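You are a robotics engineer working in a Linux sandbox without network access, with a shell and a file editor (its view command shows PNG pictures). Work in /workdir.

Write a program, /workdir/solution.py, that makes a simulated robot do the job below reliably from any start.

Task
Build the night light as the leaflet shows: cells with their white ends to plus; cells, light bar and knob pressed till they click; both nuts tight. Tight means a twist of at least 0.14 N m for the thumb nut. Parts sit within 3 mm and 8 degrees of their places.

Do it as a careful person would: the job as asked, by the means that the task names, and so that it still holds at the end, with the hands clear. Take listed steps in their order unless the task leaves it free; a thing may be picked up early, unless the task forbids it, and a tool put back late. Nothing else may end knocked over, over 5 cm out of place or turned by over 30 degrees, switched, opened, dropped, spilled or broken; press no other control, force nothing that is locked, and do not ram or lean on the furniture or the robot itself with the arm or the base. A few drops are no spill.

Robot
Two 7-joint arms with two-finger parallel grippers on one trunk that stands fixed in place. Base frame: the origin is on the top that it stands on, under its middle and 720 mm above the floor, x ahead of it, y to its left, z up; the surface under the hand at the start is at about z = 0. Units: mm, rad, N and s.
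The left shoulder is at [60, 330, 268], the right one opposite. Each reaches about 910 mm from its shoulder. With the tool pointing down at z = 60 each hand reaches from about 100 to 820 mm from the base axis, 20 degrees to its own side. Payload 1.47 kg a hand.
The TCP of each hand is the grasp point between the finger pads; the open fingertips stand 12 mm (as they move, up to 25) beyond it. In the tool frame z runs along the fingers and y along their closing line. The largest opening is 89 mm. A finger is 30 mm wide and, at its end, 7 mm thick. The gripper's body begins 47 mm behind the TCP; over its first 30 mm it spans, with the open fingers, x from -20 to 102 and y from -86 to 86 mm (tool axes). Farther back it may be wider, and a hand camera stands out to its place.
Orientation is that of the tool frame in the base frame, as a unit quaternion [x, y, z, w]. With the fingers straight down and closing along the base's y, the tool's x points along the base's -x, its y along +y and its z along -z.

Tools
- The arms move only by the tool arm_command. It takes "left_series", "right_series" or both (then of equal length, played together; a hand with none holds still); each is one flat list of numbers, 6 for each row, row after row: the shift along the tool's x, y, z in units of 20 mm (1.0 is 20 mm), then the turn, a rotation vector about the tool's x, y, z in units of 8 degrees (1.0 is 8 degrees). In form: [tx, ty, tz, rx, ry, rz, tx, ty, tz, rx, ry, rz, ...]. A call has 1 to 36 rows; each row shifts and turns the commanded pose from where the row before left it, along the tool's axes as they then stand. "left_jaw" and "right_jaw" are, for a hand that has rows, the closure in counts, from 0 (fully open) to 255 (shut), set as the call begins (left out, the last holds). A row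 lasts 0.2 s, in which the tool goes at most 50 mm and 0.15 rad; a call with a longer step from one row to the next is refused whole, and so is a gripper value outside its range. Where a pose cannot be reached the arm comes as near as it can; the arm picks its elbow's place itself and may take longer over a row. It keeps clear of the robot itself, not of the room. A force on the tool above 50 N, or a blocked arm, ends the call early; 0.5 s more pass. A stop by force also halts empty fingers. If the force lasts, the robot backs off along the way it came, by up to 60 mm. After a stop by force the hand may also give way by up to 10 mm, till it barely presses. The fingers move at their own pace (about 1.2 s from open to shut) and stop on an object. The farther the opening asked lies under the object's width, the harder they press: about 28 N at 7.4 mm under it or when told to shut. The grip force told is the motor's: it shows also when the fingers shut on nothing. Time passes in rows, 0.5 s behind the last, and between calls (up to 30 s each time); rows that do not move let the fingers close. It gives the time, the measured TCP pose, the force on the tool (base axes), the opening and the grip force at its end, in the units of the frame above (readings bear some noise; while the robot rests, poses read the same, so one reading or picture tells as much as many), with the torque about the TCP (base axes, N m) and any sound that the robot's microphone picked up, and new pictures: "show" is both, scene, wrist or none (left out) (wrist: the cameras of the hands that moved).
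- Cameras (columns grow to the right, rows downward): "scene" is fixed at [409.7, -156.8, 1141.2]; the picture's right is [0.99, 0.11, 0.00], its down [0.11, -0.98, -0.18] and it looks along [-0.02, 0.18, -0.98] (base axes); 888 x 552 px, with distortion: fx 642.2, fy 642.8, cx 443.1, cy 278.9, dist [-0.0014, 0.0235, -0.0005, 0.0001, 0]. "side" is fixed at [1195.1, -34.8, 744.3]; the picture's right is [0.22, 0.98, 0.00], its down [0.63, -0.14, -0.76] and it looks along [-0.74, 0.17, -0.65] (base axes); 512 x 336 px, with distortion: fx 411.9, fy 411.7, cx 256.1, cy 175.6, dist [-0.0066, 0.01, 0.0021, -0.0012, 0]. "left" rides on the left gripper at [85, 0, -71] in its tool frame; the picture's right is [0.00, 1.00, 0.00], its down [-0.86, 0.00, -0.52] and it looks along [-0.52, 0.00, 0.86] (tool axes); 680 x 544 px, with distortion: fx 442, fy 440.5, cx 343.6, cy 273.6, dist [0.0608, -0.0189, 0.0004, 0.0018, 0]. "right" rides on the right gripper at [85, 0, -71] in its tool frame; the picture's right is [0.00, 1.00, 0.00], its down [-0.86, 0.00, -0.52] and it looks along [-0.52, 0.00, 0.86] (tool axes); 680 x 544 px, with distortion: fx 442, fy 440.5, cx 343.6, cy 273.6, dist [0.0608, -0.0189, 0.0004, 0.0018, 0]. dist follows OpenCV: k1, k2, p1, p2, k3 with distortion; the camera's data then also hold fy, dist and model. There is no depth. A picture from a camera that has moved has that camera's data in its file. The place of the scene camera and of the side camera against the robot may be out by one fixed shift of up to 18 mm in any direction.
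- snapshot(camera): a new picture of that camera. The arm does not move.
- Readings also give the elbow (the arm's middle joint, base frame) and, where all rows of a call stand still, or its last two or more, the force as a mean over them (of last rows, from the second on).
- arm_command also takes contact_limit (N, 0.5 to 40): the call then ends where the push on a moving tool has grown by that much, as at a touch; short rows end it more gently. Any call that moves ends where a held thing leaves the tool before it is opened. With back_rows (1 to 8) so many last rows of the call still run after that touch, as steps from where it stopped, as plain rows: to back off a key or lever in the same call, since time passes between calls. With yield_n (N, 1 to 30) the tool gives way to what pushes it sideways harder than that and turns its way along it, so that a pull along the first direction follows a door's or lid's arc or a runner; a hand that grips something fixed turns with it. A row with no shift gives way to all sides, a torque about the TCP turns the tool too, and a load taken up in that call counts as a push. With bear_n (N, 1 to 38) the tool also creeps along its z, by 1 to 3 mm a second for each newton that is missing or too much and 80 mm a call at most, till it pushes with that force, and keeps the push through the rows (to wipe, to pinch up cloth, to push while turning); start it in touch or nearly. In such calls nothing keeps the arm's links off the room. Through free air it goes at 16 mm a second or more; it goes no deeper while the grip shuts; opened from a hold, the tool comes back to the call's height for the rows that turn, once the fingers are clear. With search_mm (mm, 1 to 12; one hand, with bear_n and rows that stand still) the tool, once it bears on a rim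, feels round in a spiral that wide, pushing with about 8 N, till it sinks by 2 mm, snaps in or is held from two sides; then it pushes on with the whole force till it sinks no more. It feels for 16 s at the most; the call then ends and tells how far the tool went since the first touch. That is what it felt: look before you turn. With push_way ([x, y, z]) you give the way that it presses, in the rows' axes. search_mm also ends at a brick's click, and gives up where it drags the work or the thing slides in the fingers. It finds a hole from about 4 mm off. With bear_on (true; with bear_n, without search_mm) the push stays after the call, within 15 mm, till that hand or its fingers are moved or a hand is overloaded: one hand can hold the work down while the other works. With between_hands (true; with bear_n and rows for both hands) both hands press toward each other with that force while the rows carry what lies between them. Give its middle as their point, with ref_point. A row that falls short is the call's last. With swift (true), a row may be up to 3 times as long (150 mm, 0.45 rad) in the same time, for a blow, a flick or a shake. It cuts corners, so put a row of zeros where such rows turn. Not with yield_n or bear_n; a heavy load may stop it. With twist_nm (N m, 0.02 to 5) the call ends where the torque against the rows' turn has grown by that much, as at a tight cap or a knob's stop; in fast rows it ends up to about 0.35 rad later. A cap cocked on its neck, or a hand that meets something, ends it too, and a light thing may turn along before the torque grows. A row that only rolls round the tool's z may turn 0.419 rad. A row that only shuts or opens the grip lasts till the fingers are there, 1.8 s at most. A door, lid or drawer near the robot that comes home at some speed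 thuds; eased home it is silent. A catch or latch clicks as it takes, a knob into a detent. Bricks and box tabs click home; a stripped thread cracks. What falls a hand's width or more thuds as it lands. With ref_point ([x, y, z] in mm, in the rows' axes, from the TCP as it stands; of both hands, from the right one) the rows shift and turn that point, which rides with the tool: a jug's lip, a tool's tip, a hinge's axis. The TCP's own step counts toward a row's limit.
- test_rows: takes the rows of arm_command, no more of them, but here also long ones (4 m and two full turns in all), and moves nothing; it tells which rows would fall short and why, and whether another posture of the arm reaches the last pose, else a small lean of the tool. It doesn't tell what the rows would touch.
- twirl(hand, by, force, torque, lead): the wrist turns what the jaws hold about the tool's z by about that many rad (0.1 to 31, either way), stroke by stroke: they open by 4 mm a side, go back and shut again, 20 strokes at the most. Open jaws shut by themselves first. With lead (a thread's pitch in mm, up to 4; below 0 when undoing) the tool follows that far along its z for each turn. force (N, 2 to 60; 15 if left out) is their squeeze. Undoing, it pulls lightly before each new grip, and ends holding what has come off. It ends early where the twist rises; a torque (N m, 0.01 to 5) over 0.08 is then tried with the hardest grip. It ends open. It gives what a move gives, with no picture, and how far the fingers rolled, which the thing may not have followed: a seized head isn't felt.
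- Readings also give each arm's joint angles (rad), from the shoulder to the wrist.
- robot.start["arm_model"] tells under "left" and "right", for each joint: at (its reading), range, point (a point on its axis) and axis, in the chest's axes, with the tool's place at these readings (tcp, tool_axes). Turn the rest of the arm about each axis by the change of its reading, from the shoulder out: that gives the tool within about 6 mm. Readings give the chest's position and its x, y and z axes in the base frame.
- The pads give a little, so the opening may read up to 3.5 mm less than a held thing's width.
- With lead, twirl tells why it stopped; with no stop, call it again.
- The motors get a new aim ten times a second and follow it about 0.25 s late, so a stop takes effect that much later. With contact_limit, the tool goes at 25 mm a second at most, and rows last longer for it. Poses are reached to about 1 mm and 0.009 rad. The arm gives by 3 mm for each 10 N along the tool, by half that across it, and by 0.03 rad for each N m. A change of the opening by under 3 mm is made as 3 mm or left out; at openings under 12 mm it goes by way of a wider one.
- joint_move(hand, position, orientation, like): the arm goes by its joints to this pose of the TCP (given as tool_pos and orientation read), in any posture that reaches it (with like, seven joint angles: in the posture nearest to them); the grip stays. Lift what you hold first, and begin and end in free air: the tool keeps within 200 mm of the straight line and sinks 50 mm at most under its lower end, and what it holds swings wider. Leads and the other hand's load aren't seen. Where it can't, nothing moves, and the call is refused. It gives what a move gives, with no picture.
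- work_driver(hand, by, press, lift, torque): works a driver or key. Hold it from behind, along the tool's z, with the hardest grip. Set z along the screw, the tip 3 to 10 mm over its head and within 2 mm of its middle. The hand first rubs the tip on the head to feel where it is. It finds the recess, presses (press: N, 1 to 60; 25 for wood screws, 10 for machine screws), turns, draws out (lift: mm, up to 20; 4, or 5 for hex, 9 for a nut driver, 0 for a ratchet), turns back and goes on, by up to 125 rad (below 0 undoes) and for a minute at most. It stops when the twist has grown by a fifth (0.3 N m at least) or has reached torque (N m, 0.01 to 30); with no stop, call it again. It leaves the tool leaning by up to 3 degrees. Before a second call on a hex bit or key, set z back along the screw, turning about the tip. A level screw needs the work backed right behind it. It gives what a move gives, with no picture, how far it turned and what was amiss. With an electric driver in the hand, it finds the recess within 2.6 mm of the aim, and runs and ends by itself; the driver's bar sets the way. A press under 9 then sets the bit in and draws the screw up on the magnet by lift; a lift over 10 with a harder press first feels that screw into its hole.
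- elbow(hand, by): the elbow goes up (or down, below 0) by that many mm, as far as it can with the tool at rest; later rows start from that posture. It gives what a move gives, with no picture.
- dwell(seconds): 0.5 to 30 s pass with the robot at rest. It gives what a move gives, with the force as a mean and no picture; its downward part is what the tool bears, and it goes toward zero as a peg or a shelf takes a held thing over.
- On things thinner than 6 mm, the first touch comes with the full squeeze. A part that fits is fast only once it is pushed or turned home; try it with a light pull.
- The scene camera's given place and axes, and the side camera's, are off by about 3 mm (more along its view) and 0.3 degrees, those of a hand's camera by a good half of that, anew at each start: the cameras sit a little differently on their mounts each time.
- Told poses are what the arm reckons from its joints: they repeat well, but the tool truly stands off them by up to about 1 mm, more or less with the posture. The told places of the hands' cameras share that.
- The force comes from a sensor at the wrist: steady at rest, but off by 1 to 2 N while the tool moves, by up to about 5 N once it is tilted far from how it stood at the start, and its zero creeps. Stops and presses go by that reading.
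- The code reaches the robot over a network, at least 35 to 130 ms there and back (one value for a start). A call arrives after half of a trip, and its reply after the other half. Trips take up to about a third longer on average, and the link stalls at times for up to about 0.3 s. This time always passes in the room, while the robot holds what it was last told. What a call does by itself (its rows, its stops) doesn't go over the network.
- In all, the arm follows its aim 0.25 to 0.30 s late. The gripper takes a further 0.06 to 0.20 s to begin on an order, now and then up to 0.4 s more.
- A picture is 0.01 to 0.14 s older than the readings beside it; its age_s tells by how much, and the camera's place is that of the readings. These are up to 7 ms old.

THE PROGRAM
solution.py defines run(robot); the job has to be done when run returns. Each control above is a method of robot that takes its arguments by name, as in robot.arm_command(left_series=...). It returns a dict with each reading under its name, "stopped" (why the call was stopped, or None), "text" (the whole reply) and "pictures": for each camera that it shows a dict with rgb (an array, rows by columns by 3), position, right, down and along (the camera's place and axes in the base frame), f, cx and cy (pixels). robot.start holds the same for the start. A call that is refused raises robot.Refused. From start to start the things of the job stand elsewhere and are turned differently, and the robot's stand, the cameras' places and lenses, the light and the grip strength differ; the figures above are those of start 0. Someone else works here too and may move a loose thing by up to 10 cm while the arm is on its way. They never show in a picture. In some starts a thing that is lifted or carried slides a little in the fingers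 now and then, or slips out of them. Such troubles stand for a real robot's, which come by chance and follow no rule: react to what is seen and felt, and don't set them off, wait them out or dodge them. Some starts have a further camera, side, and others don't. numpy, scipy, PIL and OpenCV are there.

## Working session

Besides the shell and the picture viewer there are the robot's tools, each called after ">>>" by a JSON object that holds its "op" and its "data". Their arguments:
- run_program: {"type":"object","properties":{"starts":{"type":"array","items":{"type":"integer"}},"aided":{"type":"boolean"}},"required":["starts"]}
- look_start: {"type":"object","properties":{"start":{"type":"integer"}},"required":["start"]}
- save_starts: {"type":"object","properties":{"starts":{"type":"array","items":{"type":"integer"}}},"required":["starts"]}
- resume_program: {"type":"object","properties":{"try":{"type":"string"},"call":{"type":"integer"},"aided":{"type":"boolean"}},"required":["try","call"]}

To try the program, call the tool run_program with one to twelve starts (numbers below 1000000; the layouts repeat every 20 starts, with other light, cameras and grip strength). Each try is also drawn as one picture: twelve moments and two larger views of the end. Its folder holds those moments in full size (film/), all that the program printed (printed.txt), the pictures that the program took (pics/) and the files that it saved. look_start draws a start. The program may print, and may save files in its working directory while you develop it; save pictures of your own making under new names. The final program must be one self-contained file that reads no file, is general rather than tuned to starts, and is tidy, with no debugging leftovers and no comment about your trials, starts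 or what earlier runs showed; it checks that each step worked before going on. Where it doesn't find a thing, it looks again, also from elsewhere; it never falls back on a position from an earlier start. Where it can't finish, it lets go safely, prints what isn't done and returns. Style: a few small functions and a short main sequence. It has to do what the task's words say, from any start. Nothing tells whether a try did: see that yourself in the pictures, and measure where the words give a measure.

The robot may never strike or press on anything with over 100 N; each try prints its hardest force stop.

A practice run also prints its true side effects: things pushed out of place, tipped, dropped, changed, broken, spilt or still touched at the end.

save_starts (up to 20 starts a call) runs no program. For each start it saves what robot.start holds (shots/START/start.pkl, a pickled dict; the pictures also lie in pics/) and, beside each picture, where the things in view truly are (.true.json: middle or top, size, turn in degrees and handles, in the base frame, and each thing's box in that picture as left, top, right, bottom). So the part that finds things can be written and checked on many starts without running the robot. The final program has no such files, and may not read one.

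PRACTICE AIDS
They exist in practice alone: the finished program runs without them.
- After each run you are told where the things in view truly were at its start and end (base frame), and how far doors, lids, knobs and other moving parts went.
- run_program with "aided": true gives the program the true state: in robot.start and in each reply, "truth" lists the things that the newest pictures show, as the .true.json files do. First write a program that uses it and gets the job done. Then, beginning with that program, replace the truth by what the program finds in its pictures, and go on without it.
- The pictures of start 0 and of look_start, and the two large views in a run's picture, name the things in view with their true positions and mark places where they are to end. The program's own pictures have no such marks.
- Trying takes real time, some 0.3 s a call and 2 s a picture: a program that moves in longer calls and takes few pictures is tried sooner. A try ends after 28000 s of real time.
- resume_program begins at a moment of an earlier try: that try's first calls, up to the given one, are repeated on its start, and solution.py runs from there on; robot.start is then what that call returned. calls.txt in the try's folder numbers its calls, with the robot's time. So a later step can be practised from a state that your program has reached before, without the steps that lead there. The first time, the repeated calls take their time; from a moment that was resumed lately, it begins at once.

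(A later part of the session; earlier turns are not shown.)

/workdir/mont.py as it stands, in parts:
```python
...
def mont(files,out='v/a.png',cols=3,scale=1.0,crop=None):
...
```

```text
  93.6 l go err [-15.7  12.9  -0.2] [645.3 136.9 379.8] gap 88.8 gf 0.0 F [ 0.2  0.1 -0.7] M [-0.01, 0.01, 0.0] left hand out of reach, approached as far as the arm can: row 12 (row 12: the arm is stretched; short by 20.0 mm and 0.052 rad)
  95.5 l go err [-16.   13.   -0.4] [645.  137.  235.6] gap 88.8 gf 0.0 F [ 0.2  0.  -0.1] M [0.01, 0.03, 0.0] 
SHOT hover forest panel left [263.0, 328.1, 486.2] [-0.155  0.604  0.693  1.316 -0.382  1.351 -0.204]
  96.3 l go err [-16.   12.9   0. ] [645.  136.9 236. ] gap 88.8 gf 0.0 F [ 0.2  0.1 -0.1] M [0.0, 0.03, 0.0] 
  98.2 l go err [-17.7   8.9   0.5] [583.3 192.9 264.5] gap 88.8 gf 0.2 F [ 0.3 -0.2 -0.1] M [0.04, 0.05, -0.01] 
 100.0 l go err [-18.6  10.1   0.4] [582.4 194.1 264.4] gap 88.8 gf 0.1 F [ 0.3 -0.1  0. ] M [0.01, 0.04, -0.01] 
SHOT hover mountain panel left [183.9, 347.1, 538.0] [-0.442  0.293  0.805  1.665 -0.222  1.274 -0.33 ]
 100.9 l go err [-18.6   9.9   0.4] [582.4 193.9 264.4] gap 88.8 gf 0.0 F [ 0.3 -0.2  0. ] M [0.03, 0.04, 0.0] 
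 102.1 l go err [-21.5   6.5  -0.2] [518.5 251.5 296.8] gap 88.8 gf 0.1 F [ 0.1  0.1 -0.3] M [0.01, 0.01, 0.0] 
 103.1 l go err [-21.4   6.4   0.2] [518.6 251.4 297.2] gap 88.8 gf 0.1 F [ 0.2  0.1 -0.5] M [0.0, 0.02, 0.0] 
SHOT hover sun panel left [95.0, 311.2, 562.9] [-0.614 -0.068  0.761  1.899  0.047  1.292 -0.606]
 104.2 l go err [-21.8   7.5  -0.4] [518.2 252.5 379.6] gap 88.8 gf 0.1 F [ 0.4  0.3 -0.4] M [-0.02, 0.06, 0.0] 
 107.0 l go err [-33.   -6.5  -1.1] [237.  463.5 378.9] gap 88.8 gf 0.1 F [ 0.2  0.1 -0.2] M [-0.01, 0.01, -0.01]

start 51: the program ran to its end; ended at 111 s after 59 calls; force stops 0; side effects: none; picture: runs/008_start51/film.png
truly, at the start (base frame, mm): slotted cover middle [385.0, 100.0, 29.0], turned 90.0 degrees; forest panel middle [580.0, 305.0, 38.0], turned 90.0 degrees; mountain panel middle [495.0, 305.0, 52.0], turned 90.0 degrees; sun panel middle [408.0, 305.0, 68.0], turned 90.0 degrees; battery cell middle [488.0, -215.0, 7.0], turned 176.0 degrees; battery cell middle [573.0, -111.0, 17.0], turned -116.0 degrees; light bar middle [638.0, -187.0, 12.0], turned -178.0 degrees; thumb nut middle [440.0, -145.0, 29.0], turned 90.0 degrees; thumb nut middle [440.0, -80.0, 29.0], turned 90.0 degrees; dimmer knob middle [378.0, -215.0, 8.0], turned -162.0 degrees; night light base middle [520.0, 100.0, 39.0], turned 90.0 degrees; night light kit board middle [490.0, 100.0, 14.0], turned 90.0 degrees; night light leaflet middle [195.0, 58.0, 133.0], turned 91.0 degrees
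truly, at the end (base frame, mm): slotted cover middle [385.0, 100.0, 29.0], turned 90.0 degrees; forest panel middle [580.0, 305.0, 38.0], turned 90.0 degrees; mountain panel middle [495.0, 305.0, 52.0], turned 90.0 degrees; sun panel middle [408.0, 305.0, 68.0], turned 90.0 degrees; battery cell middle [488.0, -215.0, 7.0], turned 176.0 degrees; battery cell middle [573.0, -111.0, 17.0], turned -116.0 degrees; light bar middle [638.0, -187.0, 12.0], turned -178.0 degrees; thumb nut middle [440.0, -145.0, 29.0], turned 90.0 degrees; thumb nut middle [440.0, -80.0, 29.0], turned 90.0 degrees; dimmer knob middle [378.0, -215.0, 8.0], turned -162.0 degrees
 -0.243]
  83.9 r go err [0.3 0.1 0.6] [ 378.3 -214.9  300.6] gap 88.7 gf 0.2 F [-0.1  0.1 -0.2] M [-0.02, -0.02, 0.0] 
  86.1 r go err [-0.1  0.7  0.9] [519.9 100.7 300.9] gap 88.7 gf 0.0 F [ 0.  -0.3  0.1] M [0.05, -0.02, 0.0] 
  87.3 r go err [ 0.2 -0.6  0.3] [520.2  99.4 238.3] gap 88.7 gf 0.0 F [ 0.1 -0.1 -0.2] M [0.01, 0.01, 0.0] 
SHOT hover night light base right [152.0, -110.0, 446.0] [-1.768 -0.84   2.032  1.183  0.733  1.52  -0.356]
  89.3 r go err [ 0.   0.3 -0.2] [520.  100.3 122.8] gap 88.7 gf 0.1 F [0.1 0.  0. ] M [0.02, 0.02, -0.01] 
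SHOT close night light base right [150.1, -99.0, 434.0] [-1.772 -0.866  2.22   1.407  0.702  1.213 -1.197]
  91.3 r go err [  0.1  -0.9 -20.1] [520.1  99.1 359.9] gap 88.7 gf 0.0 F [0.3 0.1 0.1] M [-0.01, 0.02, 0.0] right hand out of reach, approached as far as the arm can: row 6 (row 6: the arm is stretched; short by 20.0 mm and 0.0 rad)
  95.6 r go err [ -0.9  -0.6 -21. ] [ 269.1 -470.6  359. ] gap 88.7 gf 0.0 F [ 0.1 -0.1  0. ] M [0.03, 0.01, 0.0] 
  97.2 l go err [1.  0.  0.7] [271.  470.  380.7] gap 88.7 gf 0.1 F [-0.3  0.3 -0.1] M [-0.04, -0.04, 0.0] 
 100.1 l go err [-0.1  0.4  0.9] [579.9 305.4 380.9] gap 88.7 gf 0.1 F [0.  0.5 0.2] M [-0.07, 0.0, -0.01] 
 102.5 l go err [-0.2 -0.2  0.6] [579.8 304.8 236.6] gap 88.7 gf 0.0 F [0.  0.1 0.2] M [-0.02, 0.0, -0.01] 
SHOT hover forest panel left [160.2, 341.1, 548.3] [-0.304  0.173  0.377  1.819 -0.065  1.161  0.096]
 103.3 l go err [-0.2 -0.1  0.5] [579.8 304.9 236.5] gap 88.7 gf 0.0 F [0.1 0.3 0.1] M [-0.04, 0.02, 0.0] 
 104.3 l go err [-0.1  0.1  0.3] [494.9 305.1 264.3] gap 88.7 gf 0.1 F [0.  0.4 0. ] M [-0.05, 0.0, 0.0] 
 105.3 l go err [ 0.6 -0.1  0.6] [495.6 304.9 264.6] gap 88.7 gf 0.0 F [0.1 0.5 0.1] M [-0.07, 0.02, 0.0] 
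SHOT hover mountain panel left [72.1, 314.9, 564.9] [-0.323 -0.143  0.358  2.082  0.058  1.194  0.012]
 106.2 l go err [-0.4 -0.2  0.9] [494.6 304.8 300.9] gap 88.7 gf 0.1 F [0.  0.5 0.2] M [-0.06, 0.0, 0.0] 
 107.2 l go err [ 0.2 -0.2  0.4] [408.2 304.8 300.4] gap 88.7 gf 0.1 F [-0.1  0.3  0.2] M [-0.04, -0.02, 0.0] 
 108.2 l go err [ 0.4 -0.4  0.5] [408.4 304.6 297.5] gap 88.7 gf 0.0 F [0.1 0.4 0.2] M [-0.06, 0.02, 0.0] 
SHOT hover sun panel left [-18.0, 283.1, 551.0] [-0.349 -0.475  0.34   2.264  0.162  1.33  -0.082]
 109.2 l go err [0.  0.5 1. ] [408.  305.5 381. ] gap 88.7 gf 0.1 F [-0.1  0.5  0.2] M [-0.07, -0.02, -0.01] 
 110.8 l go err [ 0.1  0.2 -0.2] [270.1 470.2 379.8] gap 88.7 gf 0.1 F [0.1 0.3 0. ] M [-0.03, 0.01, 0.0]

start 54: the program ran to its end; ended at 93 s after 48 calls; force stops 0; side effects: none; picture: runs/008_start54/film.png
truly, at the start (base frame, mm): slotted cover middle [331.0, 57.0, 29.0], turned 63.0 degrees; forest panel middle [626.0, 88.0, 38.0], turned 45.0 degrees; mountain panel middle [566.0, 148.0, 52.0], turned 45.0 degrees; sun panel middle [505.0, 210.0, 68.0], turned 45.0 degrees; battery cell middle [183.0, -212.0, 12.0], turned 25.0 degrees; battery cell middle [148.0, -199.0, 7.0], turned -4.0 degrees; light bar middle [396.0, -183.0, 17.0], turned -63.0 degrees; thumb nut middle [209.0, -131.0, 29.0], turned 45.0 degrees; thumb nut middle [255.0, -85.0, 29.0], turned 45.0 degrees; dimmer knob middle [101.0, -63.0, 11.0], turned -136.0 degrees; night light leaflet middle [294.0, 316.0, 133.0], turned 51.0 degrees; night light kit board middle [417.0, 7.0, 14.0], turned 45.0 degrees; night light base middle [438.0, -14.0, 39.0], turned 45.0 degrees
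truly, at the end (base frame, mm): slotted cover middle [331.0, 57.0, 29.0], turned 63.0 degrees; forest panel middle [626.0, 88.0, 38.0], turned 45.0 degrees; mountain panel middle [566.0, 148.0, 52.0], turned 45.0 degrees; sun panel middle [505.0, 210.0, 68.0], turned 45.0 degrees; battery cell middle [183.0, -212.0, 12.0], turned 25.0 degrees; battery cell middle [148.0, -199.0, 7.0], turned -4.0 degrees; light bar middle [396.0, -183.0, 17.0], turned -63.0 degrees; thumb nut middle [209.0, -131.0, 29.0], turned 45.0 degrees; thumb nut middle [255.0, -85.0, 29.0], turned 45.0 degrees; dimmer knob middle [101.0, -63.0, 11.0], turned -136.0 degrees; night light leaflet middle [294.0, 316.0, 133.0], turned 51.0 degrees
01, 0.01] 
SHOT close thumb nut right [12.1, -331.0, 562.0] [ 0.49  -0.307  0.435  2.77   0.208  0.667 -0.047]
  66.6 r go err [ 0.2 -1.1  0.4] [255.2 -86.1 200.4] gap 88.9 gf 0.1 F [-0.2  0.1  0.4] M [-0.01, -0.02, 0.0] 
  69.1 r go err [-1.4  0.1 -0.5] [436.6 -13.9 237.5] gap 88.9 gf 0.1 F [ 0.1 -0.2  0.1] M [0.03, 0.03, 0.02] 
  70.1 r go err [-1.3  0.1 -0.4] [436.7 -13.9 237.6] gap 88.9 gf 0.0 F [ 0.1 -0.1 -0.1] M [0.02, 0.03, 0.02] 
SHOT hover night light base right [120.0, -287.8, 556.9] [ 0.363  0.075  0.344  1.929 -0.026  1.145  0.017]
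  72.3 r go err [ 0.1 -0.8 -0.3] [438.1 -14.8 122.7] gap 88.9 gf 0.0 F [ 0.1  0.  -0.1] M [0.0, 0.03, 0.01] 
SHOT close night light base right [159.0, -273.0, 543.0] [ 0.37   0.22   0.337  2.103 -0.096  0.834 -0.019]
  74.2 r go err [-1.4 -0.9 -0.4] [436.6 -14.9 379.6] gap 88.9 gf 0.1 F [ 0.  -0.1 -0.4] M [0.01, 0.03, 0.02] 
  77.0 r go err [ 0.5 -1.8 -0.2] [ 270.5 -471.8  379.8] gap 88.9 gf 0.1 F [-0.2 -0.2 -0.1] M [0.02, -0.01, 0.01] 
  78.6 l go err [ 0.5 -0.2  0.4] [270.5 469.8 380.4] gap 88.9 gf 0.0 F [ 0.1 -0.1 -0.5] M [0.02, 0.0, 0.0] 
  81.7 l go err [-1.1 -0.5  0.6] [624.9  87.5 380.6] gap 88.9 gf 0.0 F [-0.2  0.   0.2] M [0.01, -0.04, 0.0] 
  83.4 l go err [-0.7 -0.5 -0.1] [625.3  87.5 235.9] gap 88.9 gf 0.1 F [-0.1 -0.1  0.1] M [0.01, -0.01, 0.0] 
SHOT hover forest panel left [245.9, 283.0, 496.0] [ 0.15   0.532  0.36   1.325 -0.187  1.318 -0.274]
  84.2 l go err [-0.8 -0.7  0.1] [625.2  87.3 236.1] gap 88.9 gf 0.0 F [-0.1  0.   0.1] M [0.0, -0.02, 0.01] 
  85.3 l go err [-0.2 -0.6  0.5] [565.8 147.4 264.5] gap 88.9 gf 0.1 F [ 0.1 -0.2  0.1] M [0.04, 0.01, 0.0] 
  86.3 l go err [-0.7 -0.6  0.2] [565.3 147.4 264.2] gap 88.9 gf 0.0 F [-0.2 -0.1 -0.1] M [0.02, -0.03, 0.0] 
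SHOT hover mountain panel left [172.1, 309.1, 543.1] [ 0.019  0.222  0.368  1.677 -0.084  1.26  -0.379]
  87.2 l go err [-0.9 -0.6  0.1] [565.1 147.4 264.1] gap 88.9 gf 0.1 F [-0.2  0.  -0.1] M [0.0, -0.04, 0.0] 
  88.4 l go err [-1.2 -0.7  0.5] [503.8 209.3 297.5] gap 88.9 gf 0.0 F [-0.3 -0.1  0.1] M [0.02, -0.05, 0.0] 
  89.4 l go err [-1.  -0.7  0.5] [504.  209.3 297.5] gap 88.9 gf 0.1 F [-0.2 -0.2 -0.3] M [0.03, -0.04, 0.0] 
SHOT hover sun panel left [90.8, 315.9, 564.2] [-0.063 -0.066  0.318  1.911  0.021  1.295 -0.536]
  90.4 l go err [-0.9 -0.6  0.7] [504.1 209.4 380.7] gap 88.9 gf 0.2 F [-0.2  0.2 -0.1] M [-0.04, -0.03, -0.01] 
  93.0 l go err [0.1 0.2 0.4] [270.1 470.2 380.4] gap 88.9 gf 0.1 F [ 0.1  0.  -0.1] M [0.0, 0.02, 0.01]

start 55: the program ran to its end; ended at 92 s after 48 calls; force stops 0; side effects: none; picture: runs/008_start55/film.png
truly, at the start (base frame, mm): slotted cover middle [356.0, 98.0, 29.0], turned 75.0 degrees; forest panel middle [626.0, 88.0, 38.0], turned 45.0 degrees; mountain panel middle [566.0, 148.0, 52.0], turned 45.0 degrees; sun panel middle [505.0, 210.0, 68.0], turned 45.0 degrees; battery cell middle [200.0, -216.0, 14.0], turned -149.0 degrees; battery cell middle [441.0, -225.0, 12.0], turned -25.0 degrees; light bar middle [282.0, -294.0, 7.0], turned -44.0 degrees; thumb nut middle [209.0, -131.0, 29.0], turned 45.0 degrees; thumb nut middle [255.0, -85.0, 29.0], turned 45.0 degrees; dimmer knob middle [209.0, 38.0, 13.0], turned -39.0 degrees; night light base middle [438.0, -14.0, 39.0], turned 45.0 degrees; night light kit board middle [417.0, 7.0, 14.0], turned 45.0 degrees; night light leaflet middle [218.0, 236.0, 133.0], turned 46.0 degrees
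truly, at the end (base frame, mm): slotted cover middle [356.0, 98.0, 29.0], turned 75.0 degrees; forest panel middle [626.0, 88.0, 38.0], turned 45.0 degrees; mountain panel middle [566.0, 148.0, 52.0], turned 45.0 degrees; sun panel middle [505.0, 210.0, 68.0], turned 45.0 degrees; battery cell middle [200.0, -216.0, 14.0], turned -149.0 degrees; battery cell middle [441.0, -225.0, 12.0], turned -25.0 degrees; light bar middle [282.0, -294.0, 7.0], turned -44.0 degrees; thumb nut middle [209.0, -131.0, 29.0], turned 45.0 degrees; thumb nut middle [255.0, -85.0, 29.0], turned 45.0 degrees; dimmer knob middle [209.0, 38.0, 13.0], turned -39.0 degrees; night light leaflet middle [227.0, 228.0, 133.0], turned 47.0 degrees
03, 0.01] 
SHOT close thumb nut right [-5.1, -319.0, 558.1] [ 0.319 -0.34   0.623  2.77   0.316  0.681 -0.126]
  64.3 r go err [-1.  -1.7 -0.7] [254.  -86.7 199.3] gap 88.8 gf 0.0 F [-0.4  0.   0.2] M [0.01, -0.05, 0.0] 
  66.2 r go err [ 0.2  0.1 -0.4] [438.2 -13.9 237.6] gap 88.8 gf 0.0 F [-0.2  0.  -0.4] M [0.0, -0.04, 0.01] 
  67.3 r go err [-0.3 -0.2 -0.4] [437.7 -14.2 237.6] gap 88.8 gf 0.0 F [ 0.   0.  -0.1] M [0.0, -0.01, 0.01] 
SHOT hover night light base right [124.0, -291.9, 556.0] [ 0.145  0.086  0.571  1.927 -0.051  1.148  0.037]
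  68.8 r go err [-0.5 -0.4 -0.9] [437.5 -14.4 122.1] gap 88.8 gf 0.0 F [-0.1 -0.2  0.3] M [0.03, -0.01, 0.01] 
SHOT close night light base right [167.0, -283.9, 542.1] [ 0.173  0.243  0.546  2.103 -0.173  0.84   0.03 ]
  70.8 r go err [-0.8 -0.5 -0.7] [437.2 -14.5 379.3] gap 88.8 gf 0.0 F [ 0.   0.2 -0.2] M [-0.02, -0.01, 0.0] 
  74.5 r go err [ 1.5 -0.3 -0.4] [ 271.5 -470.3  379.6] gap 88.8 gf 0.1 F [-0.4 -0.1  0.5] M [0.01, -0.06, 0.0] 
  76.1 l go err [0.2 0.3 0.4] [270.2 470.3 380.4] gap 88.8 gf 0.0 F [-0.1  0.1  0. ] M [-0.02, -0.01, 0.01] 
  79.6 l go err [-0.8 -0.8 -0.3] [625.2  87.2 379.7] gap 88.8 gf 0.0 F [ 0.8 -0.2  0.1] M [0.05, 0.11, -0.01] 
  81.4 l go err [-0.5 -0.5 -0.1] [625.5  87.5 235.9] gap 88.8 gf 0.0 F [-0.1  0.1  0. ] M [-0.01, -0.01, 0.0] 
SHOT hover forest panel left [264.1, 315.1, 483.8] [-0.101  0.62   0.747  1.316 -0.417  1.361 -0.152]
  82.3 l go err [-0.5 -0.7  0.3] [625.5  87.3 236.3] gap 88.8 gf 0.1 F [-0.3  0.   0.1] M [0.01, -0.04, 0.0] 
  83.3 l go err [-0.4 -0.1  0. ] [565.6 147.9 264. ] gap 88.8 gf 0.0 F [-0.1 -0.2  0.1] M [0.05, -0.01, 0.02] 
  84.5 l go err [-0.1 -0.1  0.3] [565.9 147.9 264.3] gap 88.8 gf 0.0 F [0.  0.1 0.1] M [-0.01, 0.0, 0.01] 
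SHOT hover mountain panel left [184.0, 337.1, 539.0] [-0.37   0.29   0.827  1.674 -0.223  1.274 -0.288]
  85.4 l go err [-0.2 -0.1  0.3] [565.8 147.9 264.3] gap 88.8 gf 0.0 F [0.1 0.2 0.3] M [-0.02, 0.01, 0.0] 
  86.7 l go err [-0.2 -0.2  0.3] [504.8 209.8 297.3] gap 88.8 gf 0.0 F [-0.3  0.1  0.3] M [-0.01, -0.05, 0.0] 
  87.7 l go err [ 0.  -0.4  0.3] [505.  209.6 297.3] gap 88.8 gf 0.1 F [0.  0.4 0.2] M [-0.05, -0.01, 0.0] 
SHOT hover sun panel left [89.0, 304.1, 562.8] [-0.548 -0.089  0.78   1.911  0.063  1.293 -0.576]
  88.8 l go err [-0.1 -0.1  0.6] [504.9 209.9 380.6] gap 88.8 gf 0.0 F [-0.1  0.8 -0.1] M [-0.1, -0.02, 0.01] 
  91.7 l go err [0.  0.9 0.6] [270.  470.9 380.6] gap 88.8 gf 0.0 F [-0.1  0.2  0.2] M [-0.01, -0.01, 0.0]

start 57: the program ran to its end; ended at 106 s after 57 calls; force stops 0; side effects: none; picture: runs/008_start57/film.png
truly, at the start (base frame, mm): slotted cover middle [337.0, 61.0, 29.0], turned -148.0 degrees; forest panel middle [626.0, 88.0, 38.0], turned 45.0 degrees; mountain panel middle [566.0, 148.0, 52.0], turned 45.0 degrees; sun panel middle [505.0, 210.0, 68.0], turned 45.0 degrees; battery cell middle [215.0, -311.0, 7.0], turned -3.0 degrees; battery cell middle [462.0, -157.0, 17.0], turned 135.0 degrees; light bar middle [417.0, -225.0, 12.0], turned 80.0 degrees; thumb nut middle [209.0, -131.0, 29.0], turned 45.0 degrees; thumb nut middle [255.0, -85.0, 29.0], turned 45.0 degrees; dimmer knob middle [277.0, -152.0, 18.0], turned 64.0 degrees; night light leaflet middle [272.0, 295.0, 133.0], turned 42.0 degrees; night light kit board middle [417.0, 7.0, 14.0], turned 45.0 degrees; night light base middle [438.0, -14.0, 39.0], turned 45.0 degrees
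truly, at the end (base frame, mm): slotted cover middle [337.0, 61.0, 29.0], turned -148.0 degrees; forest panel middle [626.0, 88.0, 38.0], turned 45.0 degrees; mountain panel middle [566.0, 148.0, 52.0], turned 45.0 degrees; sun panel middle [505.0, 210.0, 68.0], turned 45.0 degrees; battery cell middle [215.0, -311.0, 7.0], turned -3.0 degrees; battery cell middle [462.0, -157.0, 17.0], turned 135.0 degrees; light bar middle [417.0, -225.0, 12.0], turned 80.0 degrees; thumb nut middle [209.0, -131.0, 29.0], turned 45.0 degrees; thumb nut middle [255.0, -85.0, 29.0], turned 45.0 degrees; dimmer knob middle [277.0, -152.0, 18.0], turned 64.0 degrees; night light leaflet middle [281.0, 282.0, 133.0], turned 46.0 degrees
 -0.01] 
SHOT close dimmer knob right [-22.0, -372.0, 550.8] [ 0.555 -0.489  0.147  2.859  0.094  0.768 -0.497]
  80.0 r go err [-0.4 -0.7 -0.9] [ 276.6 -152.7  199.1] gap 88.8 gf 0.0 F [-0.4  0.2  0. ] M [-0.03, -0.05, -0.02] 
  81.9 r go err [ 0.2  0.1 -0.5] [438.2 -13.9 237.5] gap 88.8 gf 0.1 F [-0.1 -0.1  0. ] M [0.02, 0.0, -0.01] 
  82.9 r go err [ 0.  -0.4 -1.1] [438.  -14.4 236.9] gap 88.8 gf 0.1 F [-0.1 -0.1 -0.2] M [0.01, -0.01, -0.01] 
SHOT hover night light base right [118.8, -286.0, 556.2] [ 0.466  0.075  0.236  1.929 -0.019  1.143  0.016]
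  84.4 r go err [ 0.1 -1.1 -0.3] [438.1 -15.1 122.7] gap 88.8 gf 0.1 F [-0.2  0.  -0.2] M [-0.02, -0.02, 0.0] 
SHOT close night light base right [154.9, -269.0, 543.1] [ 0.464  0.215  0.237  2.101 -0.065  0.836 -0.045]
  86.3 r go err [-0.2 -1.5 -0.9] [437.8 -15.5 379.1] gap 88.8 gf 0.0 F [-0.1  0.1 -0.4] M [-0.03, -0.02, -0.02] 
  89.1 r go err [-0.5 -1.1 -0.9] [ 269.5 -471.1  379.1] gap 88.8 gf 0.1 F [-0.3  0.  -0.2] M [-0.01, -0.03, 0.0] 
  90.0 l go err [ 0.7 -0.1  0.4] [270.7 469.9 380.4] gap 88.8 gf 0.0 F [ 0.2 -0.3  0.3] M [0.05, 0.02, 0.0] 
  93.6 l go err [-0.5 -0.6  1.5] [625.5  87.4 381.5] gap 88.8 gf 0.0 F [ 0.2 -0.3  0.4] M [0.05, 0.03, -0.01] 
  95.4 l go err [-0.6 -0.5 -0.2] [625.4  87.5 235.8] gap 88.8 gf 0.1 F [ 0.3 -0.1  0.3] M [0.04, 0.04, 0.0] 
SHOT hover forest panel left [259.9, 309.1, 488.0] [-0.058  0.593  0.672  1.323 -0.367  1.346 -0.178]
  96.2 l go err [-0.6 -0.5  0.3] [625.4  87.5 236.3] gap 88.8 gf 0.0 F [ 0.4 -0.4  0. ] M [0.07, 0.06, 0.01] 
  97.5 l go err [-0.1 -0.7  0.1] [565.9 147.3 264.1] gap 88.8 gf 0.0 F [-0.1  0.1  0.1] M [0.01, -0.01, 0.0] 
  98.5 l go err [ 0.2 -0.8  0. ] [566.2 147.2 264. ] gap 88.8 gf 0.0 F [0.3 0.  0.2] M [0.02, 0.05, 0.0] 
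SHOT hover mountain panel left [181.8, 333.0, 539.0] [-0.333  0.279  0.78   1.676 -0.204  1.269 -0.3  ]
  99.4 l go err [ 0.2 -0.8  0. ] [566.2 147.2 264. ] gap 88.8 gf 0.2 F [ 0.1 -0.2  0.2] M [0.04, 0.02, 0.0] 
 100.7 l go err [0.1 0.2 0.9] [505.1 210.2 297.9] gap 88.8 gf 0.1 F [0.7 0.  0.1] M [-0.01, 0.11, -0.01] 
 101.7 l go err [ 0.5 -0.4  1. ] [505.5 209.6 298. ] gap 88.8 gf 0.0 F [ 0.5 -0.1 -0.1] M [0.02, 0.08, 0.0] 
SHOT hover sun panel left [89.0, 306.0, 563.0] [-0.496 -0.084  0.73   1.909  0.059  1.293 -0.571]
 102.8 l go err [-0.1  0.3  0.2] [504.9 210.3 380.2] gap 88.8 gf 0.1 F [0.4 0.1 0.1] M [-0.03, 0.06, 0.0] 
 105.5 l go err [0.7 0.2 0.6] [270.7 470.2 380.6] gap 88.8 gf 0.1 F [ 0.2 -0.1  0. ] M [0.03, 0.03, 0.0]
```

```bash
cd /workdir
ls runs/008_start42 runs/008_start42/film; ls runs/008_start42/pics | head -50 | tr '\n' ' '; python - <<'E'
import pickle,numpy as np
d=pickle.load(open('shots/2/start.pkl','rb'))
for s in('left','right'):
    m=d['arm_model'][s]
    for k in m: print(s,k,np.round(m[k],2).tolist())
for s in range(0,40):
    d=pickle.load(open(f'shots/{s}/start.pkl','rb'))
    print(s,np.round(d['left_joint angles'],1)[[0,1,2,6]],np.round(d['right_joint angles'],1)[[0,1,2,6]],end=' | ' if s%2==0 else '\n')
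E
```

```text
runs/008_start42:
calls.txt
film
film.png
pics
printed.txt
solution.py

runs/008_start42/film:
00_0s.png
01_9s.png
02_22s.png
03_29s.png
04_43s.png
05_49s.png
06_61s.png
07_68s.png
08_81s.png
09_87s.png
10_98s.png
11_98s.png
000_left.json 000_left.png 000_right.json 000_right.png 000_scene.json 000_scene.png 000_side.json 000_side.png 009_right.json 009_right.png 010_right.json 010_right.png 011_right.json 011_right.png 015_left.json 015_left.png 017_left.json 017_left.png 018_left.json 018_left.png 025_right.json 025_right.png 029_right.json 029_right.png 030_right.json 030_right.png 034_right.json 034_right.png 035_right.json 035_right.png 039_right.json 039_right.png 040_right.json 040_right.png 044_right.json 044_right.png 045_right.json 045_right.png 049_right.json 049_right.png 050_right.json 050_right.png 056_left.json 056_left.png 060_left.json 060_left.png 064_left.json 064_left.png left at [0.86, -0.17, -0.36, 2.08, -0.06, 1.22, -2.62]
left range [[-3.05, 3.05], [-2.02, 2.06], [-3.05, 3.05], [-0.05, 3.16], [-3.05, 3.05], [-1.66, 3.11], [-3.05, 3.05]]
left point [[60.0, 330.0, 0.0], [60.0, 330.0, 0.0], [27.7, 367.6, 288.8], [73.3, 343.1, 297.1], [377.2, 173.0, 252.1], [377.2, 173.0, 252.1], [443.1, 135.0, 155.1]]
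left axis [[0.0, 0.0, -1.0], [0.76, 0.65, 0.0], [0.11, -0.13, -0.99], [0.48, 0.87, -0.06], [-0.81, 0.47, 0.34], [0.5, 0.87, 0.0], [-0.0, -0.0, 1.0]]Traceback (most recent call last):
  File "<stdin>", line 5, in <module>
    return _wrapfunc(a, 'round', decimals=decimals, out=out)
    return _wrapit(obj, method, *args, **kwds)
    result = getattr(arr, method)(*args, **kwds)
numpy._core._exceptions._UFuncOutputCastingError: Cannot cast ufunc 'multiply' output from dtype('float64') to dtype('bool') with casting rule 'same_kind'
```

View /workdir/runs/008_start42/film.png

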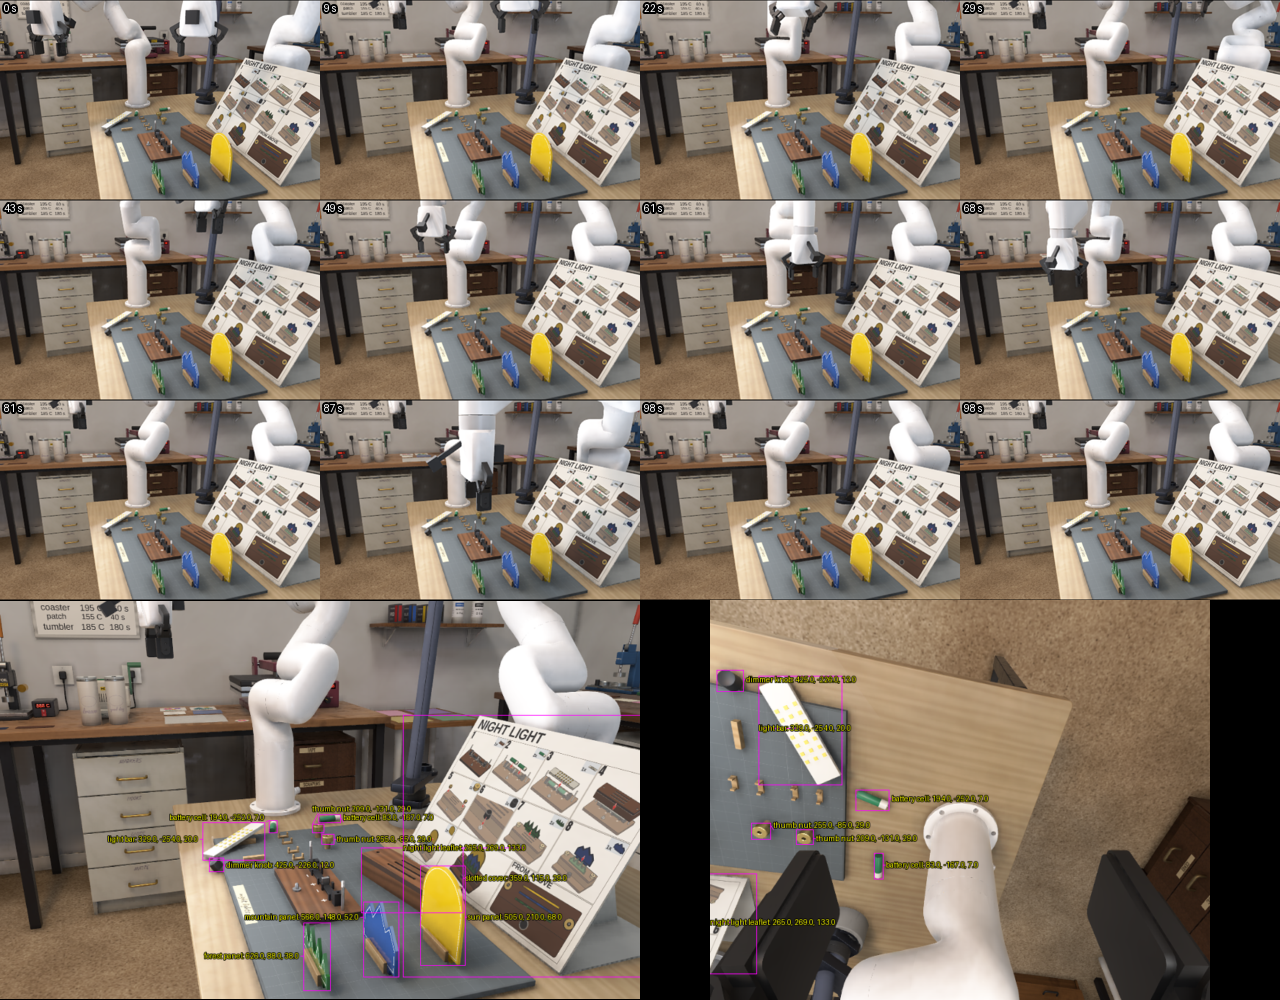

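```bash
cd /workdir; python - <<'E'
import pickle,numpy as np
for s in range(0,40):
    d=pickle.load(open(f'shots/{s}/start.pkl','rb'))
    print(s,np.round(d['left_joint angles'],1)[[0,1,2,6]],np.round(d['right_joint angles'],1)[[0,1,2,6]],end=' | ' if s%2==0 else '\n')
d=pickle.load(open('shots/2/start.pkl','rb')); print({k:v for k,v in d['arm_model']['right'].items()})
E
grep -h -B1 SHOT runs/008_start46/printed.txt | grep -v '^--' | sed 's/gap.*//; s/go err \[[^]]*\]//' | paste - - | cut -c1-170 | head -24; grep -h -B1 SHOT runs/008_start42/printed.txt | grep -v '^--' | sed 's/gap.*//; s/go err \[[^]]*\]//' | paste - - | cut -c1-170 | head -6
```

```text
0 [-0.7 -0.3  0.1  2.5] [ 1.1 -0.7 -0.6 -2.5] | 1 [ 1.4 -0.5 -0.9 -2.4] [ 0.8 -0.3 -0.2 -2.5]
2 [ 0.9 -0.2 -0.4 -2.6] [ 1.8 -0.6 -1.5 -2.7] | 3 [ 1.  -0.2 -0.5 -2.6] [ 1.8 -0.6 -1.5 -2.7]
4 [ 1.  -0.2 -0.5 -2.6] [ 1.8 -0.7 -1.5 -2.6] | 5 [ 0.9 -0.1 -0.4 -2.6] [ 1.  -0.7 -0.4 -2.4]
6 [ 1.1 -0.5 -0.8 -2.7] [ 0.9 -0.4 -0.3 -2.5] | 7 [ 0.8 -0.2 -0.1 -2.4] [ 1.3 -0.7 -0.8 -2.4]
8 [ 1.4 -0.6 -0.8 -2.4] [ 0.8 -0.3 -0.2 -2.5] | 9 [ 1.1 -0.3 -0.4 -2.4] [ 1.3 -0.7 -0.8 -2.4]
10 [ 1.  -0.2 -0.5 -2.6] [ 1.8 -0.6 -1.5 -2.7] | 11 [ 0.7 -0.2 -0.2 -2.7] [ 1.4 -0.5 -0.9 -2.4]
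12 [ 1.3 -0.6 -1.  -2.6] [ 1.4 -0.4 -0.9 -2.4] | 13 [ 1.6 -0.5 -1.  -2.3] [ 1.8 -0.6 -1.5 -2.7]
14 [ 0.7 -0.4 -0.1 -2.5] [ 1.8 -0.7 -1.5 -2.6] | 15 [ 0.5 -0.   0.1 -2.6] [ 1.8 -0.7 -1.5 -2.7]
16 [-0.1 -0.3 -0.5  2.6] [ 1.8 -0.6 -1.4 -2.7] | 17 [ 0.9 -0.3 -0.2 -2.4] [ 1.8 -0.9 -1.5 -2.5]
18 [ 1.5 -0.6 -1.  -2.5] [ 1.8 -0.7 -1.4 -2.6] | 19 [ 1.1 -0.5 -0.4 -2.4] [ 1.4 -0.5 -0.9 -2.4]
20 [ 0.6 -0.2  0.1 -2.5] [ 1.1 -0.7 -0.6 -2.5] | 21 [ 0.7 -0.3 -0.3 -2.7] [ 1.1 -0.4 -0.4 -2.4]
22 [ 0.6 -0.1 -0.1 -2.6] [ 1.8 -0.7 -1.6 -2.6] | 23 [ 0.2  0.1  0.3 -2.7] [ 1.4 -0.9 -1.  -2.5]
24 [ 1.7 -0.6 -1.  -2.3] [ 1.8 -0.6 -1.4 -2.7] | 25 [ 0.7 -0.2 -0.  -2.5] [ 1.9 -0.7 -1.5 -2.6]
26 [ 1.1 -0.5 -0.4 -2.4] [ 1.4 -0.4 -0.9 -2.4] | 27 [ 0.8 -0.2 -0.1 -2.4] [ 1.7 -1.1 -0.9 -2.3]
28 [ 1.3 -0.4 -0.9 -2.6] [ 0.7 -0.1 -0.2 -2.6] | 29 [ 0.6 -0.1 -0.  -2.6] [ 1.3 -0.8 -0.7 -2.4]
30 [ 0.5 -0.1  0.1 -2.6] [ 0.7 -0.4 -0.6 -2.9] | 31 [ 0.7 -0.2 -0.2 -2.7] [ 1.1 -0.5 -0.4 -2.4]
32 [ 0.9 -0.4 -0.7 -2.8] [ 0.8 -0.2 -0.1 -2.5] | 33 [ 0.7 -0.3 -0.1 -2.5] [ 1.8 -0.7 -1.5 -2.6]
34 [ 0.8 -0.2 -0.1 -2.5] [-0.7  0.7  1.  -2.8] | 35 [ 0.5 -0.1  0.  -2.6] [ 1.8 -0.7 -1.5 -2.7]
36 [ 0.9 -0.2 -0.4 -2.6] [ 1.8 -0.6 -1.5 -2.7] | 37 [ 1.  -0.2 -0.5 -2.6] [ 1.8 -0.6 -1.5 -2.7]
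38 [ 1.1 -0.4 -0.6 -2.6] [ 1.8 -0.6 -1.5 -2.7] | 39 [ 0.9 -0.5 -0.3 -2.5] [ 1.4 -0.6 -0.9 -2.4]
{'at': [1.81026, -0.6353, -1.468, 1.8216, -0.63966, 1.42733, -2.66704], 'range': [[-3.05433, 3.05433], [-2.02458, 2.05949], [-3.05433, 3.05433], [-0.05236, 3.15905], [-3.05433, 3.05433], [-1.65806, 3.10669], [-3.05433, 3.05433]], 'point': [[60.0, -330.0, 0.0], [60.0, -330.0, 0.0], [101.2, -498.9, 235.9], [150.9, -482.3, 239.1], [481.9, -365.6, 252.4], [481.9, -365.6, 252.4], [549.8, -331.1, 155.6]], 'axis': [[0.0, 0.0, 1.0], [-0.9715, -0.2372, 0.0], [0.1407, -0.5765, 0.8049], [-0.2895, 0.7535, 0.5903], [0.8822, 0.4493, -0.1409], [-0.454, 0.891, -0.0008], [0.0023, 0.0003, -1.0]], 'slides': [False, False, False, False, False, False, False], 'tcp': [550.2, -331.0, 5.8], 'tool_axes': [[-1.0, 0.0033, -0.0023], [0.0033, 1.0, 0.0003], [0.0023, 0.0003, -1.0]]}
  18.7 r  [ 229.3 -129.7  429.9] 	SHOT survey right [-199.1, -329.9, 415.1] [ 0.094 -1.21   0.49   2.307  0.253  1.468  0.442]
  20.9 r  [ 520.1 -149.8  380.1] 	SHOT survey right [-2.9, -280.9, 554.9] [-0.271 -0.396  0.614  2.121  0.052  0.84   0.34 ]
  22.6 r  [4.998e+02 4.000e-01 3.809e+02] 	SHOT survey right [57.0, -278.2, 560.9] [-0.41  -0.162  1.101  1.854 -0.248  0.958  0.815]
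  28.9 l  [229.3 130.  429.6] 	SHOT survey left [-207.1, 277.1, 388.2] [-0.101 -1.309  0.508  2.297  0.396  1.531  0.278]
  31.2 l  [520.4 149.9 380.8] 	SHOT survey left [-14.0, 234.2, 539.9] [-0.585 -0.518  0.845  2.112  0.305  0.873  0.154]
  32.8 l  [499.4  -0.6 380.5] 	SHOT survey left [10.0, 205.9, 533.9] [-0.794 -0.482  1.3    1.855  0.216  0.955  0.499]
  43.3 r  [385.   99.8 218.5] 	SHOT hover slotted cover right [200.9, -279.8, 525.2] [ 0.035  0.415  1.044  1.758 -0.384  1.192  1.187]
  47.9 r  [ 529.1 -153.   196.3] 	SHOT hover battery cell right [166.0, -347.1, 546.1] [-0.585  0.243  1.014  1.967 -0.236  1.058  0.169]
  50.5 r  [ 529.  -152.4   81.3] 	SHOT close battery cell right [233.1, -392.9, 502.1] [-0.593  0.56   1.026  2.068 -0.639  0.866 -0.698]
  55.2 r  [ 611.8 -181.3  197.4] 	SHOT hover battery cell right [232.2, -365.0, 508.1] [-0.426  0.503  0.852  1.644 -0.398  1.18   0.251]
  56.7 r  [ 612.3 -180.6   82.2] 	SHOT close battery cell right [268.1, -373.1, 476.8] [-0.374  0.658  0.756  1.763 -0.539  0.941  0.433]
  60.0 r  [ 589.6 -105.1  197.3] 	SHOT hover light bar right [242.0, -344.9, 503.1] [-0.311  0.538  0.897  1.621 -0.442  1.199  0.281]
  62.7 r  [ 590.1 -105.1   82.3] 	SHOT close light bar right [288.8, -375.1, 453.1] [-0.379  0.791  0.972  1.726 -0.747  1.04  -0.712]
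  67.2 r  [ 440.  -145.   206.5] 	SHOT hover thumb nut right [35.8, -235.1, 549.1] [-0.806 -0.365  1.166  2.236  0.375  1.084 -0.3  ]
  69.6 r  [ 439.6 -145.2   91.3] 	SHOT close thumb nut right [148.0, -346.8, 551.8] [-0.771  0.197  1.222  2.393 -0.291  0.703 -0.902]
  74.3 r  [439.6 -80.  206.6] 	SHOT hover thumb nut right [37.0, -193.9, 532.0] [-1.018 -0.471  1.445  2.11   0.517  1.148 -0.4  ]
  76.7 r  [439.5 -80.5  91.1] 	SHOT close thumb nut right [91.0, -199.1, 534.0] [-1.442 -0.367  2.005  2.264  0.478  0.771 -1.333]
  81.7 r  [ 439.5 -211.   185.9] 	SHOT hover dimmer knob right [28.2, -202.1, 535.1] [-0.953 -0.504  1.152  2.344  0.531  1.08  -0.429]
  83.4 r  [ 439.6 -211.4  112.8] 	SHOT close dimmer knob right [74.0, -251.8, 554.9] [-1.045 -0.25   1.346  2.461  0.358  0.766 -0.805]
  87.9 r  [520.1  99.7 238.9] 	SHOT hover night light base right [154.2, -117.0, 453.0] [-1.791 -0.799  2.108  1.192  0.663  1.485 -0.332]
  90.0 r  [519.6  99.9 123.7] 	SHOT close night light base right [155.0, -108.1, 441.1] [-1.813 -0.824  2.3    1.412  0.628  1.187 -1.161]
 102.1 l  [579.8 304.2 235.8] 	SHOT hover forest panel left [161.0, 342.1, 548.1] [-0.326  0.178  0.408  1.817 -0.08   1.164  0.108]
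 105.1 l  [495.1 305.1 264.7] 	SHOT hover mountain panel left [72.0, 313.1, 565.1] [-0.351 -0.145  0.386  2.08   0.056  1.197  0.012]
 108.0 l  [408.1 304.7 297.8] 	SHOT hover sun panel left [-18.0, 277.9, 551.0] [-0.384 -0.48   0.37   2.262  0.169  1.335 -0.093]
  18.3 r  [ 230.  -129.6  429.3] 	SHOT survey right [-171.1, -392.1, 445.1] [ 0.353 -1.093  0.428  2.318  0.065  1.426  0.649]
  20.7 r  [ 520.9 -150.9  379.5] 	SHOT survey right [11.1, -317.0, 561.0] [ 0.079 -0.332  0.323  2.122 -0.14   0.841  0.48 ]
  22.3 r  [500.2  -0.  380.3] 	SHOT survey right [75.0, -297.0, 564.0] [ 0.124 -0.082  0.621  1.847 -0.377  0.988  0.904]
  29.4 l  [229.5 129.6 428.6] 	SHOT survey left [-207.2, 286.1, 392.1] [-0.068 -1.295  0.51   2.302  0.375  1.517  0.307]
  31.6 l  [519.8 149.5 379.3] 	SHOT survey left [-13.0, 241.0, 542.0] [-0.545 -0.499  0.819  2.119  0.272  0.86   0.182]
  33.2 l  [ 4.991e+02 -4.000e-01  3.800e+02] 	SHOT survey left [13.9, 216.0, 538.9] [-0.761 -0.44   1.293  1.862  0.155  0.941  0.543]
```

```bash
cd /workdir; python mont.py runs/008_start42 9,10,11,15,17,18 3 0.85; cp v/a.png v/b.png; ls runs/008_start48/pics | grep png | head -12 | tr '\n' ' '; python - <<'E'
import glob
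from mont import mont
fs=[]
for s in (48,54):
    f=sorted(glob.glob(f'runs/008_start{s}/pics/*_[lr]*.png')); f=[x for x in f if '/000_' not in x][:6]; fs+=f
mont(fs,cols=4,scale=0.66)
E
```

```text
000_left.png 000_right.png 000_scene.png 000_side.png 009_right.png 010_right.png 011_right.png 015_left.png 017_left.png 018_left.png 025_right.png 026_right.png 
```

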